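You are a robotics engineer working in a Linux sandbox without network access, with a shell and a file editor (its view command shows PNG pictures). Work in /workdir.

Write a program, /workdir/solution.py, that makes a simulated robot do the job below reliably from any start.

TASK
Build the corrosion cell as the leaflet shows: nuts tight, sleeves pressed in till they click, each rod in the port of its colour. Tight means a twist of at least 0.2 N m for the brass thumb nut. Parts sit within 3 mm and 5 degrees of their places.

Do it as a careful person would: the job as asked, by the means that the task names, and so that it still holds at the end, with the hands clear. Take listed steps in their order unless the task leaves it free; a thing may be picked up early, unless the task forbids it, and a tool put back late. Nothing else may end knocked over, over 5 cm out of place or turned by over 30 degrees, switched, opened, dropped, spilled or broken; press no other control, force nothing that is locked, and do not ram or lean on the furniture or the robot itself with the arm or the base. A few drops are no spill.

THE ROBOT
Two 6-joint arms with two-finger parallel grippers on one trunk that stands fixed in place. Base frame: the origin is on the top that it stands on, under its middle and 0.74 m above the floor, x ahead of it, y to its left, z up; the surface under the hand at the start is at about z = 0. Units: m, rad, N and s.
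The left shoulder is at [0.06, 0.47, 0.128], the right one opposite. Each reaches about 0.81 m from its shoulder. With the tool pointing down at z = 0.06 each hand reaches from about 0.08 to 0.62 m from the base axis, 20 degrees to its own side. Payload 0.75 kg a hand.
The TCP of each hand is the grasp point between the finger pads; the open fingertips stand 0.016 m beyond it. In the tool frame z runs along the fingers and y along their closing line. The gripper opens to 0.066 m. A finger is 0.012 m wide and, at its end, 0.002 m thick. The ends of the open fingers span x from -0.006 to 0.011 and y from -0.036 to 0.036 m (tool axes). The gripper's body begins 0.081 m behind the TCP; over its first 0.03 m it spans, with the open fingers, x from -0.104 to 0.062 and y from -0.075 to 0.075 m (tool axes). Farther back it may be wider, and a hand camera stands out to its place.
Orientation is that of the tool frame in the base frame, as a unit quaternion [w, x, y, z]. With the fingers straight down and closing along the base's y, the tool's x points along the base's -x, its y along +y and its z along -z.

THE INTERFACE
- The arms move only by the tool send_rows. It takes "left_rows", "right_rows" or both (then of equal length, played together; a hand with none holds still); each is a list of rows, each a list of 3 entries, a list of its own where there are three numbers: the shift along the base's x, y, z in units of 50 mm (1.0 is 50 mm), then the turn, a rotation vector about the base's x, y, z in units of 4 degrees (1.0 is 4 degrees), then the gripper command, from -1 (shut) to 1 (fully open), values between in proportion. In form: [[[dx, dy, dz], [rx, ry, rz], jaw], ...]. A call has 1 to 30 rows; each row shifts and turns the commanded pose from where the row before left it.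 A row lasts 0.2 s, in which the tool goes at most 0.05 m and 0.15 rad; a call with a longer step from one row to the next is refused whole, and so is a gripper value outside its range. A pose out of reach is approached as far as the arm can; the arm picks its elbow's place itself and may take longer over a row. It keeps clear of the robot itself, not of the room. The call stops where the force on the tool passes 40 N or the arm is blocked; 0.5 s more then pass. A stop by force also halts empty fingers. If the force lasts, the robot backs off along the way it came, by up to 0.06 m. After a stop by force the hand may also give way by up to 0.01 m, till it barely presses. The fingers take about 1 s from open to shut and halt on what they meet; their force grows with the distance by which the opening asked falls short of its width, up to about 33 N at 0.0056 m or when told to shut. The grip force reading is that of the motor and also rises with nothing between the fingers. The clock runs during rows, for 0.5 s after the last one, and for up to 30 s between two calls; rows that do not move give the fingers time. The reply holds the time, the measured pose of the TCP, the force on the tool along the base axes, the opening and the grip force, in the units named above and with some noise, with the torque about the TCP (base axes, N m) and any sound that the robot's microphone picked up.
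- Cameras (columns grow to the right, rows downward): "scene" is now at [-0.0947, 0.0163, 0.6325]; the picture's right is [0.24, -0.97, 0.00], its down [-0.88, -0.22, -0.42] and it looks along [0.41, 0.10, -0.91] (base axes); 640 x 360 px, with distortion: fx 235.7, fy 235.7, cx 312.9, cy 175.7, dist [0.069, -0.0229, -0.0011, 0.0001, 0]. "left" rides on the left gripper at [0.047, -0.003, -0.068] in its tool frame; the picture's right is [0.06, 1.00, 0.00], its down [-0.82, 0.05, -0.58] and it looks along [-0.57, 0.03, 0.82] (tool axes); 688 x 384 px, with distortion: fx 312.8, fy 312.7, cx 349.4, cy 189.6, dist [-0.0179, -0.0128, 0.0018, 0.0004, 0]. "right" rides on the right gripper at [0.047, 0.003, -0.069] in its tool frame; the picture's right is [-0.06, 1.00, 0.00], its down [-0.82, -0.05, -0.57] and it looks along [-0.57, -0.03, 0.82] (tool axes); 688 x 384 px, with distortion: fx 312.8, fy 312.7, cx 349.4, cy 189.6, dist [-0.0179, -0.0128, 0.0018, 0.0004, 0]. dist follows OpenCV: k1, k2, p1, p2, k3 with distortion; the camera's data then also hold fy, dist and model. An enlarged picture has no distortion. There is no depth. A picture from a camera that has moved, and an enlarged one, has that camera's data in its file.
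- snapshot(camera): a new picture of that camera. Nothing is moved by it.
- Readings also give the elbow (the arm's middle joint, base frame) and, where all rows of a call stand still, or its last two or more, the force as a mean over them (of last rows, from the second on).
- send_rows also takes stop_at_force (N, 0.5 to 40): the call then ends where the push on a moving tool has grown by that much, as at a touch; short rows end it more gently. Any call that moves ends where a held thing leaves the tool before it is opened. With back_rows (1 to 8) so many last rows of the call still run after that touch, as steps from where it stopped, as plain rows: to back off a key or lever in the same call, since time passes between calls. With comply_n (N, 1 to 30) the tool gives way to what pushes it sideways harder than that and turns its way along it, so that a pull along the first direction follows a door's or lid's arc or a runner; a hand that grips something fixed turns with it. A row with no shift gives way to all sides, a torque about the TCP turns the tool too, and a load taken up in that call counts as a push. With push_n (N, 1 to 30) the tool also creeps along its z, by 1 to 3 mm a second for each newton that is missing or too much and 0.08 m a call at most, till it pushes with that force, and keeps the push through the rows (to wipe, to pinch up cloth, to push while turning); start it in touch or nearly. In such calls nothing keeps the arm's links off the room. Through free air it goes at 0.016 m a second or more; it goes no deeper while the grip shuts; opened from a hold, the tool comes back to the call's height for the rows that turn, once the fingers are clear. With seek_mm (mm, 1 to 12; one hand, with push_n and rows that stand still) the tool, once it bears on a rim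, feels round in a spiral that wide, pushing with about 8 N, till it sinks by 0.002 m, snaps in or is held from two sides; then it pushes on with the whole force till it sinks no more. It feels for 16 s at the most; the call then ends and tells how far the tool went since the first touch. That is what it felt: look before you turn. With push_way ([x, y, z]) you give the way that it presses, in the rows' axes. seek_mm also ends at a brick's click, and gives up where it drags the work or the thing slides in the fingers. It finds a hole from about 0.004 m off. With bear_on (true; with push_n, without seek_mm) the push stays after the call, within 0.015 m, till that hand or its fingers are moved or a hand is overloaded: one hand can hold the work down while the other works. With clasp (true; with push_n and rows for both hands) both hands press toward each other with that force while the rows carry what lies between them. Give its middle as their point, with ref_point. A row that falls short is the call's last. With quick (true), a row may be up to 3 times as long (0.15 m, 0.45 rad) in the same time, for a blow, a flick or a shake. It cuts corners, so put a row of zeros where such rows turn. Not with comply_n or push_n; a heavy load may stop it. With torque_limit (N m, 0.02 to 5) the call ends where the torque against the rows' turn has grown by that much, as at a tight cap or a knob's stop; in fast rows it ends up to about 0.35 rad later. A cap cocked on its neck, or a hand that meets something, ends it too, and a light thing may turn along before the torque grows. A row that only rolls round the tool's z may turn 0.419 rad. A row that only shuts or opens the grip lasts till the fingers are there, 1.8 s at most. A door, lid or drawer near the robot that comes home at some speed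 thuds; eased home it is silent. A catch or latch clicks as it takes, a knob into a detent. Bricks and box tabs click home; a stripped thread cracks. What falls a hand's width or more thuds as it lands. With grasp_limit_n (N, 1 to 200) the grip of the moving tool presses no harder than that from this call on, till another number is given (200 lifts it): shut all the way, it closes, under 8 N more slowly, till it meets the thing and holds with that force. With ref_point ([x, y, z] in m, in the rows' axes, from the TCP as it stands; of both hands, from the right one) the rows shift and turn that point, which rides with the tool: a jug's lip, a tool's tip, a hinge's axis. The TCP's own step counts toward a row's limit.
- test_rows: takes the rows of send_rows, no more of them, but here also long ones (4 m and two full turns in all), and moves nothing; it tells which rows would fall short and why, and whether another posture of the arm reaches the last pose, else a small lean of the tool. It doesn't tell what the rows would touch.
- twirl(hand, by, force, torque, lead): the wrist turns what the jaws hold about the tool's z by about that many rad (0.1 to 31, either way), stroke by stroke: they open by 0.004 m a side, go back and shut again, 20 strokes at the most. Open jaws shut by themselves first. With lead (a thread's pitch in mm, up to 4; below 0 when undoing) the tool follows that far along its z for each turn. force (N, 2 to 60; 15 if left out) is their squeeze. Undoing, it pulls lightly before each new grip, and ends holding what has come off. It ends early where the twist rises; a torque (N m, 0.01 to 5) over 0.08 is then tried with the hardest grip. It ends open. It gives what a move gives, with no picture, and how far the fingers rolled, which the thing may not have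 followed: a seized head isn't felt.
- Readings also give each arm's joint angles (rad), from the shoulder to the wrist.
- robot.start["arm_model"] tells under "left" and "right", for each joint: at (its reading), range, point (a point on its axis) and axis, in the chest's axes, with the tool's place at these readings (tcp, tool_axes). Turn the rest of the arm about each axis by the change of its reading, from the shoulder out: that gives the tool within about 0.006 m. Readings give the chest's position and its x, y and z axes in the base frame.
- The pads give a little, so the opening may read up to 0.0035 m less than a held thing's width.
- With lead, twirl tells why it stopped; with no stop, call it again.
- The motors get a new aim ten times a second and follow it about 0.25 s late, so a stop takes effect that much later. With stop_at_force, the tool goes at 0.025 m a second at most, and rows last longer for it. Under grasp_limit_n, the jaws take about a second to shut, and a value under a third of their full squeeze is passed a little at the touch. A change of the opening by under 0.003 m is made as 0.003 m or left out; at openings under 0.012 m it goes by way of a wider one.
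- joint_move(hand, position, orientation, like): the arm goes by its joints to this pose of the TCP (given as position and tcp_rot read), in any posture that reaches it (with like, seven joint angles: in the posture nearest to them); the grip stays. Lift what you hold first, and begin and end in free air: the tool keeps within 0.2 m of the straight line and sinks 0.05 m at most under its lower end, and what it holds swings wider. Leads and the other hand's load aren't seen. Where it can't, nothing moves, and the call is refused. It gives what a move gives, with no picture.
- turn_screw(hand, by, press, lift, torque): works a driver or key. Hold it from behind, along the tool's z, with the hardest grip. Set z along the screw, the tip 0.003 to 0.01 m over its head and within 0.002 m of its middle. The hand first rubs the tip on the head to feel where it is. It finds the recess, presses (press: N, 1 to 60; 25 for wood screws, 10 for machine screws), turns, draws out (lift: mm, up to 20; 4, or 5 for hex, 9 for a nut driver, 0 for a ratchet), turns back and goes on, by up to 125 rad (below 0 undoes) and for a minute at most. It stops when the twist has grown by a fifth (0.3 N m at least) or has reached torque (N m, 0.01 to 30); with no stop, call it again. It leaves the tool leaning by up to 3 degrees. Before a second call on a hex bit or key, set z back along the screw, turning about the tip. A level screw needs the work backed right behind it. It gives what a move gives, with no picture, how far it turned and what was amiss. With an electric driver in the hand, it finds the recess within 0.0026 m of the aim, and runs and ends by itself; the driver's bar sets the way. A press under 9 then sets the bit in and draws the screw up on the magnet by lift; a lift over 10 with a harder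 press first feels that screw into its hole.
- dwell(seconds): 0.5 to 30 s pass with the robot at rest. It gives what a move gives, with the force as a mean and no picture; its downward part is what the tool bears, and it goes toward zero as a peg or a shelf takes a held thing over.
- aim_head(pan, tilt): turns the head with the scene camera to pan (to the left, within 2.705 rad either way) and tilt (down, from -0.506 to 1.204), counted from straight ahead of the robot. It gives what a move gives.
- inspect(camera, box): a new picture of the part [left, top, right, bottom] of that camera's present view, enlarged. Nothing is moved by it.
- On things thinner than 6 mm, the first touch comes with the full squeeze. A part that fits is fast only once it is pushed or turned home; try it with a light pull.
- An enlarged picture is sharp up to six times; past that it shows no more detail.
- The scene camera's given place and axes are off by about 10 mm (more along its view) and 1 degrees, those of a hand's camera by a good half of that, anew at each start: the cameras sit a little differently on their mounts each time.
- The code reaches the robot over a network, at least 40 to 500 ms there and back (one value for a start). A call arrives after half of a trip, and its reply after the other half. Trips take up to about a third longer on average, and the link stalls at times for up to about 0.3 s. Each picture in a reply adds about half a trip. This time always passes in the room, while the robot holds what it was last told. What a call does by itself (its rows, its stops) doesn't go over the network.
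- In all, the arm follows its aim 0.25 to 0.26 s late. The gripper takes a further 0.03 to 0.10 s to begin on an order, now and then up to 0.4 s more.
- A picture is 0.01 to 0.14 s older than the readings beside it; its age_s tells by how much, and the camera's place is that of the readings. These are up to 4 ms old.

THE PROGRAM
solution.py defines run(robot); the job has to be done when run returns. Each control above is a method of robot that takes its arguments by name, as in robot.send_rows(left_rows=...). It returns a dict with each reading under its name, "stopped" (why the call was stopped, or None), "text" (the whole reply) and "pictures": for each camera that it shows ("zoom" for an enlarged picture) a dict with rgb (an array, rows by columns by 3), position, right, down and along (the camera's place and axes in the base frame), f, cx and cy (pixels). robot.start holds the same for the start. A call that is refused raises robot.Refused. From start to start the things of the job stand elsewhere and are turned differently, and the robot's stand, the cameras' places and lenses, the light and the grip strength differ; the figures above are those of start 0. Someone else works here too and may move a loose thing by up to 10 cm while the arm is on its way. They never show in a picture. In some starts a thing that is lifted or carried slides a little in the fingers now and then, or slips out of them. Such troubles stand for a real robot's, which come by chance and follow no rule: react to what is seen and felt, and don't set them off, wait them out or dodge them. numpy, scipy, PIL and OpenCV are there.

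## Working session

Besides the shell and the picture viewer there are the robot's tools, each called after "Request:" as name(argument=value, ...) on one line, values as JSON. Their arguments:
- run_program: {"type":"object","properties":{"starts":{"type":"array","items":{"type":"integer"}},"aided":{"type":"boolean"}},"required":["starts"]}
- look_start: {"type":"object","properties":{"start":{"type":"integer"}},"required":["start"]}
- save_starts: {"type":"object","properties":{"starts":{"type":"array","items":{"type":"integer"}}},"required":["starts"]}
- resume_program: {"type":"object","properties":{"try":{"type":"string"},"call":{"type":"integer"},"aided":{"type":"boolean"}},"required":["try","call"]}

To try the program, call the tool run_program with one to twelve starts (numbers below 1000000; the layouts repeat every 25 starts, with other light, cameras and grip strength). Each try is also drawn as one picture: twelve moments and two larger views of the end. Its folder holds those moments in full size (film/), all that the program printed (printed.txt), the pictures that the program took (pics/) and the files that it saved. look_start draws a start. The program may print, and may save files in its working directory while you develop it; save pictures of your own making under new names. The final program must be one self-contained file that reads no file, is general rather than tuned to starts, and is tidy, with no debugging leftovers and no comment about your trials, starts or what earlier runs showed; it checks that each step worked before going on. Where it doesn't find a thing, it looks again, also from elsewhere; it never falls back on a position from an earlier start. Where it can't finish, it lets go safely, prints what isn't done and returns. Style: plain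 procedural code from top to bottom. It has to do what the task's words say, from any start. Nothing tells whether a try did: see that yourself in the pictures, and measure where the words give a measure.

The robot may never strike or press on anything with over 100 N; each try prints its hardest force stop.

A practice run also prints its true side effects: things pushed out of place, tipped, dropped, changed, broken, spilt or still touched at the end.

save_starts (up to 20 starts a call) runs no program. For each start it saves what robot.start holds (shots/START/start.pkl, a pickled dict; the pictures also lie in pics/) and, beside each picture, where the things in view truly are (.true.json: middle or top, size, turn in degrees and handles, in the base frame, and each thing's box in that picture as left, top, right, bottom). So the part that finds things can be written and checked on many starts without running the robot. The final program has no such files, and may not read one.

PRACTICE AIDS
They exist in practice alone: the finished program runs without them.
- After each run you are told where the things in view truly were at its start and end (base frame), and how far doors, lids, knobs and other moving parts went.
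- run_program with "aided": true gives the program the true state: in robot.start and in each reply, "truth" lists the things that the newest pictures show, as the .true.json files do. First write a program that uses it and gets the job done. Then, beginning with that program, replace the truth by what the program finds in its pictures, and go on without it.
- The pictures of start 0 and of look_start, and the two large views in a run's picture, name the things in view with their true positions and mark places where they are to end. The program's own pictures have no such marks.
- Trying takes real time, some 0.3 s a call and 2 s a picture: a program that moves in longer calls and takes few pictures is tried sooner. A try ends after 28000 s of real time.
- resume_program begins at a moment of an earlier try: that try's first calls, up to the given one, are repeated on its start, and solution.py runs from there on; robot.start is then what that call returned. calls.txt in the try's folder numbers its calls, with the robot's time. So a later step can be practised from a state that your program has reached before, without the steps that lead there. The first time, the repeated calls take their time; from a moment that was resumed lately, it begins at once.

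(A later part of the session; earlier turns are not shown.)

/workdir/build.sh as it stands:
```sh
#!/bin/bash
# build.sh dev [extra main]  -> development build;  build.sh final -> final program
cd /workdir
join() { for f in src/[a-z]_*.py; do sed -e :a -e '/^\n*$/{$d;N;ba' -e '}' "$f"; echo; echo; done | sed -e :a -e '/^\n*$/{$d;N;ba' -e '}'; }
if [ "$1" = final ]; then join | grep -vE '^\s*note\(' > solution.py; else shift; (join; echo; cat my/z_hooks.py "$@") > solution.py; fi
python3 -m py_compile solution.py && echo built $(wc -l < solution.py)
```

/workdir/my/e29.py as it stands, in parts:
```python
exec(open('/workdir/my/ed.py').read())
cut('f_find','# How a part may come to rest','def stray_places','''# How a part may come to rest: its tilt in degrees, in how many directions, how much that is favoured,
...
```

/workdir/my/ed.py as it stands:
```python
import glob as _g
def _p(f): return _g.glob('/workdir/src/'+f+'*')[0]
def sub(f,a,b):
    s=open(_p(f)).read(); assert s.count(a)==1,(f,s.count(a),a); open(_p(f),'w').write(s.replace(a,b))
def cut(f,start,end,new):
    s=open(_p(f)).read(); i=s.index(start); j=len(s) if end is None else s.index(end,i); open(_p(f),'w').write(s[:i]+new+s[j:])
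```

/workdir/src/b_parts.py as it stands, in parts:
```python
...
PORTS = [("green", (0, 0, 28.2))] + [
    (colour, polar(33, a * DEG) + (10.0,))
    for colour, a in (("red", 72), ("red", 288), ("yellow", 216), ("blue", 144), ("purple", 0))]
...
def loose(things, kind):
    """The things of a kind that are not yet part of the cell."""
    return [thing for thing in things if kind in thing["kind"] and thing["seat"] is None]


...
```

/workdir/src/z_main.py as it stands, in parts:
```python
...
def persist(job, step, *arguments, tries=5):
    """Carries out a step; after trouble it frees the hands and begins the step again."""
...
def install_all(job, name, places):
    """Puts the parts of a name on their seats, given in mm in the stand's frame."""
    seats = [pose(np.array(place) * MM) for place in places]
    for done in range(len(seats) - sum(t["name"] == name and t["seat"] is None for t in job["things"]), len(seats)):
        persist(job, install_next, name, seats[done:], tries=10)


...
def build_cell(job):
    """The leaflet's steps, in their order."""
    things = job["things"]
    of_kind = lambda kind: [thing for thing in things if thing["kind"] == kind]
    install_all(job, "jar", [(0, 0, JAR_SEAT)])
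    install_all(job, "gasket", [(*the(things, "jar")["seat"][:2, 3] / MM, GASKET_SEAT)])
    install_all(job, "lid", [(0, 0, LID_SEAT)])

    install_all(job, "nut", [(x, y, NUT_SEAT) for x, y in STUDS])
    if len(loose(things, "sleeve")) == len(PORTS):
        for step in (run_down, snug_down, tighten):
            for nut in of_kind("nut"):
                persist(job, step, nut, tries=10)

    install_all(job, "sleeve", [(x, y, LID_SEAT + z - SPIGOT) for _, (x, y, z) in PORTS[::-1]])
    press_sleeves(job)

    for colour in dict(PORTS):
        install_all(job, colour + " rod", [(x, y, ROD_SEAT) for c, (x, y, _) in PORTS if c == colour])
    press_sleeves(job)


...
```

```bash
cd /workdir; cat my/z_hooks.py; cat my/y8.py; wc -l my/mock.py
```

```text
# ---- development hooks (not part of the final program)
import os as _os, pickle as _pk, time as _time, traceback as _tb
np.set_printoptions(precision=2,suppress=True,linewidth=200)
_LOG=open('log.txt','w'); _os.makedirs('dbg',exist_ok=True); _os.makedirs('states',exist_ok=True)
_S={'calls':0,'clock':0,'n':0,'t0':_time.time(),'truth':None}
def note(*a): print('[%d|%.0f|%.0f]'%(_S['calls'],_S['clock'],_time.time()-_S['t0']),*a,file=_LOG,flush=True)
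def fmt(T): return '(%.1f %.1f %.1f | tilt %.1f %.1f yaw %.1f)'%(*(T[:3,3]*1000),T[0,2]/DEG,T[1,2]/DEG,yaw_of(T)/DEG)
def tru(kind,T):
    w={'rod':'electrode','long rod':'electrode'}.get(kind,kind); c=[t for t in _S['truth'] or [] if t['name'].split()[-1] in (w,kind.split()[-1])]
    if not c: return ''
    t=min(c,key=lambda t:length(np.subtract(t['centre'][:2],T[:2,3])))
    return 'TRUE %.0f %.0f z %.0f..%.0f yaw %s'%(t['centre'][0]*1e3,t['centre'][1]*1e3,t['foot_top_z'][0]*1e3,t['foot_top_z'][1]*1e3,t.get('yaw')) if length(np.subtract(t['centre'][:2],T[:2,3]))<0.06 else ''
class Wrap:
    def __init__(s,rb): s.rb=rb; s.start=rb.start; s.Refused=rb.Refused
    def __getattr__(s,name):
        def call(**k):
            r=getattr(s.rb,name)(**k); _S['calls']+=1; _S['clock']=r.get('clock',_S['clock'])
            if r.get('truth'): _S['truth']=r['truth']
            extra=[l for l in r['text'].split('\n') if not l.startswith(('clock','left_','right_','chest','head pan','left joints allow','right joints allow','taken')) and 'times; it has' not in l]
            if name not in('snapshot','inspect','joint_move') and (r['stopped'] or 'heard' in r['text'] or 'out of reach' in r['text'] or 'push_n' in k):
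                h=k.get('hand') or ('left' if 'left_rows' in k else 'right')
                note('   >',name,'F',r.get(h+'_ft_force'),'w',r.get(h+'_gripper_width'),'|',' / '.join(extra)[:420])
            return r
        return call
def _draw(view,P):
    im=np.ascontiguousarray((255*(np.clip(view['rgb'][:,:,::-1],0,255)/255)**0.8).astype(np.uint8))
    for k,pts in enumerate(P):
        for u in project(view,pts):
            if abs(u).max()<3000: cv2.circle(im,tuple(int(v) for v in u*8),7,[(255,0,255),(0,255,255),(255,255,0)][k%3],-1,cv2.LINE_AA,3)
    return im
def dbg(view,name,*items,others=(),**extra):
    _S['n']+=1; f='dbg/%03d_%s'%(_S['n'],name.replace(' ','_'))
    cv2.imwrite(f+'.jpg',_draw(view,[apply(T,outline(MODELS[k],T,view,others,7)[0]) for k,T in items]))
    d={k:v for k,v in view.items() if k not in('rgb','raw','hidden','hsv')}; d['pic']={k:v for k,v in view['raw'].items() if k!='rgb'}
    d['jpg']=cv2.imencode('.jpg',np.clip(view['raw']['rgb'],0,255).astype(np.uint8),[cv2.IMWRITE_JPEG_QUALITY,97])[1]; d['hidden']=None if view['hidden'] is None else cv2.imencode('.png',view['hidden'])[1]; d.update(extra,others=others)
    _pk.dump(d,open(f+'.pkl','wb'))
    return '#%d'%_S['n']
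_make_view=make_view
def make_view(picture,camera,tint=None):
    v=_make_view(picture,camera,tint); v["raw"]=picture; v["tint"]=tint; return v
def checkpoint(job):
    rb=job['robot']
    for o in [job]+job['arms']: o['robot']=None
    _pk.dump(dict(job=job,calls=_S['calls'],pictures={k:dict(p,rgb=p['rgb'][:,:,:1]*0) for k,p in rb.start['pictures'].items()}),open('states/%d.pkl'%_S['calls'],'wb'))
    for o in [job]+job['arms']: o['robot']=rb
    return ''
def trouble_picture(job):
    return _tb.format_exc().strip().split('\n')[-3].strip()[-60:]
def load_state(path,robot):
    pass
    d=_pk.load(open(path,'rb')); _S['calls']=d['calls']; robot.start=dict(robot.start,pictures=d['pictures']); job=d['job']
    for o in [job]+job['arms']: o['robot']=robot
    for t in job['things']: t['tried']=[(*x,0.0)[:3] for x in t.get('tried',[])]
    for a in job['arms']: a.setdefault('slim',0.0); a.setdefault('given',CAMERA_MOUNT[a['side']]); a.setdefault('tint',np.ones(3))
    job.setdefault('tint',np.ones(3))
    return job
_run=run
def run(robot):
    try: _run(Wrap(robot))
    finally: note('END','rss %.0f MB cpu %.0f'%(_res.getrusage(0).ru_maxrss/1e3,_time.process_time())); print('calls',_S['calls'],'clock %.0f'%_S['clock'],'real %.0f'%(_time.time()-_S['t0']))
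import resource as _res
_end=note

def run(robot):
    robot=Wrap(robot); late=robot.start['clock']>500
    job=load_state('/workdir/runs/049_start89/states/510.pkl' if late else '/workdir/runs/049_start90/states/74.pkl',robot)
    try:
        if late: install_all(job, "sleeve", [(x, y, LID_SEAT + z - SPIGOT) for _, (x, y, z) in PORTS[::-1]])
        else:
            install_all(job, "jar", [(0, 0, JAR_SEAT)])
            install_all(job, "gasket", [(*the(job['things'], "jar")["seat"][:2, 3] / MM, GASKET_SEAT)])
    except Trouble as t: print(t)
68 my/mock.py
```

```bash
cd /workdir; python3 - <<'EOF'
exec(open('/workdir/my/ed.py').read())
sub('z_main','''    for done in range(len(seats) - sum(t["name"] == name and t["seat"] is None for t in job["things"]), len(seats)):
''','''    for done in range(len(seats)):
''')
sub('z_main','''    if len(loose(things, "sleeve")) == len(PORTS):
        for step in (run_down, snug_down, tighten):
            for nut in of_kind("nut"):
                persist(job, step, nut, tries=10)
''','''    for step in (run_down, snug_down, tighten):
        for nut in [thing for thing in things if thing["kind"] == "nut"]:
            persist(job, step, nut, tries=10)
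''')
sub('z_main','''    of_kind = lambda kind: [thing for thing in things if thing["kind"] == kind]
''','')
EOF
./build.sh dev; cat my/mock.py; (timeout 500 python3 my/mock.py 1 0 > /tmp/m1.txt 2>&1 &) ; FALL=1 timeout 500 python3 my/mock.py 2 5 2>&1 | tail -8; sleep 5; tail -5 /tmp/m1.txt
```

```text
built 2564
# kinematic mock of the whole job: python3 my/mock.py seed layouts...
src=open('/workdir/my/t15.py').read(); exec(src[:src.index('for s in [int')])
import traceback,os
LOG=[]
def note(*a):
    if a[0] in('TROUBLE','route'): LOG.append(' '.join(map(str,a[:4])))
    if a[0]=='PLAN' and a[1]=='RESCUE': LOG.append('RESCUE(%.1f %s)'%(a[4],a[5] and a[5][0][0]+"%.0f h%.0f"%(a[5][2][1],a[5][1]*1e3)))
    elif a[0]=='PLAN' and (a[2] or not os.environ.get('FALL')): LOG.append('%s%s%.0f'%(a[1][0],(a[2] or 'X')[0].upper(),a[3][1] if a[2] else 0))
dbg=fmt=tru=checkpoint=trouble_picture=lambda *a,**k:''
class Refused(Exception): pass
rng=np.random.default_rng(int(sys.argv[1]))
def play(arm,path,**o):
    cmds=[arm['command']]+[command_for(arm,q) for q in path]; rows_between(cmds,arm['opening']); arm['parked']=False
    arm['aim']=np.array(path[-1]); arm['q']=arm['aim'].copy(); arm['command']=cmds[-1]; arm['force']=np.zeros(3)
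    tip=apply(hand_at(arm),TIP); near=min((t for t in arm['things'] if t['kind'] in HANDLING and t['pose'] is not None),key=lambda t:abs(apart(t['pose'],pose(tip))-HANDLING[t['kind']]['aside'])+abs(tip[2]-t['pose'][2,3]-HANDLING[t['kind']]['height']) if not fallen(t['pose']) else length(head_of(t['kind'],t['pose'])-tip)-0.005)
    arm['width']=arm['opening'] if arm['opening']>0 else arm["hold"]["width"]
    if arm['load'] is not None and arm['opening']==0: near=arm['load']
    if 'torque_limit' in o and nut_height(near)<=1e-6: return 'torque'
    s=arm['load'] or near
    if s['kind']=='sleeve' and not s.get('snapped') and tip[2]>0.05 and abs(tip[2]-(0.117 if apart(pose(tip),the(arm['things'],'stand')['pose'])>0.015 else 0.135)-(-0.012 if arm['load'] else 0))<0.003 and apart(pose(tip),the(arm['things'],'stand')['pose'])<0.045 and (not arm['load'] or rng.random()<0.3):
        s['snapped']=True; arm['sounds'].append('snap')
def regain_command(arm): arm['sure']=True
def look(arm,points=None): pass
def see_load(arm): return 0.0
def measure(arm,part,radius): return part['pose']
def find(job,wanted):
    if any(t['pose'] is None for t in wanted): raise SystemError
def check_lie(arm,part): pass
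_install_all=install_all
def install_all(job,name,places):
    th=job['things']; c=[t for t in th if t['name']==name]
    if os.environ.get('FALL') and c[0]['kind'] in SMALL and name not in('yellow rod','blue rod'):
        t=c[rng.integers(len(c))]; k=t['kind']; tilt=88 if 'rod' in k else rng.choice([90,180])
        for _ in range(500):
            T=resting(k,rot_z(rng.uniform(0,7))@rot_y(tilt*DEG),np.r_[t['pose'][:2,3]+polar(rng.uniform(0,0.12),rng.uniform(0,7)),0])
            if distances(load_points(k,T)[:,:3],obstacles(th,[t])).min()>0.002: t['pose']=T; break
        LOG.append('<%s %d at %.0f %.0f>'%(k,tilt,*T[:2,3]*1e3))
        saved=[(x,x['pose']) for x in c]; t1=time.time()
        try: _install_all(job,name,places)
        except SystemError:
            LOG.append('NOPLAN!!')
            for x,p in zip(c,places): x['seat']=pose(np.array(p)*MM); x['pose']=the(th,'stand')['pose']@x['seat']
        LOG.append('(%.0fs)'%(time.time()-t1))
    else: _install_all(job,name,places)
_print=print
for s in [int(a) for a in sys.argv[2:]] or range(20):
    job=layout(s); th=job['things']; job['robot'].Refused=Refused; LOG.clear(); t0=time.time()
    if the(th,'stand')['pose'] is None: continue
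    for t in [t for t in th if t['pose'] is None]:
        while t['pose'] is None:
            T=upright(rng.uniform(0.15,0.45),rng.uniform(-0.4,0.3))
            if 'rod' in t['kind']: t['pose']=the(th,'rack')['pose']@pose((0,min(RACK_SLOTS,key=lambda y:-min(apart(the(th,'rack')['pose']@pose((0,y,0)),r['pose']) for r in th if 'colour' in r and r['pose'] is not None)),0.006))
            elif distances(T[None,:3,3]+(0,0,0.01),obstacles(th))[0]>0.02+MODELS[t['kind']]['radius']: t['pose']=T
    if int(sys.argv[1]):
        movers=[t for t in th if t['kind'] in('jar','gasket','lid','nut','sleeve')]
        for t in [movers[i] for i in rng.permutation(len(movers))[:4]]:
            for _ in range(50):
                T=shifted(t['pose'],polar(rng.uniform(0.03,0.1),rng.uniform(0,7))+(0,))
                if distances(T[None,:3,3]+(0,0,0.01),obstacles(th,[t]))[0]>0.01+MODELS[t['kind']]['radius'] and T[0,3]>0.06: t['pose']=T; break
    print=lambda *a:None
    try:
        for a in job['arms']:
            a['reply']=job['robot'].start
            if hand_at(a)[2,3]<0.3: play(a,[a['aim']-SHOULDER_JOINT*0.3])
            park(a)
        build_cell(job); clear_the_hands(job); res='ok clicks %d'%clicks(job['arms'][0])
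    except Trouble as t: res='FAILED %s'%t
    _print(s,'%.0fs'%(time.time()-t0),res,*LOG,flush=True)
5 122s ok clicks 6 jL0 gL0 lL0 <nut 90 at 371 -428> nR0 nR5 RESCUE(inf None) RESCUE(1.5 r-5 h11) RESCUE(2.3 r-40 h11) nL0 (24s) <sleeve 180 at 155 -169> sR0 sR0 sR-5 sR0 sR-5 RESCUE(inf None) RESCUE(2.1 r50 h17) RESCUE(1.8 r-40 h17) route 0.01 0.0 (5, 5, [22, 31, 36, 39, 47, 62, 39, 33, 32, 32, 32, 18]) sR0 (46s) <long rod 88 at 607 -297> RESCUE(1.9 r-5 h123) gR25 (5s) <rod 88 at 347 -188> rL25 rR15 (4s) yR15 bR15 <rod 88 at 576 -399> pR20 (1s)
0 65s ok clicks 6 jL0 gL0 lL5 nR0 nR0 nR0 sR0 sL0 sR0 sR0 sL0 sR-5 gR15 rR15 rR15 yR15 bR15 pR15
```

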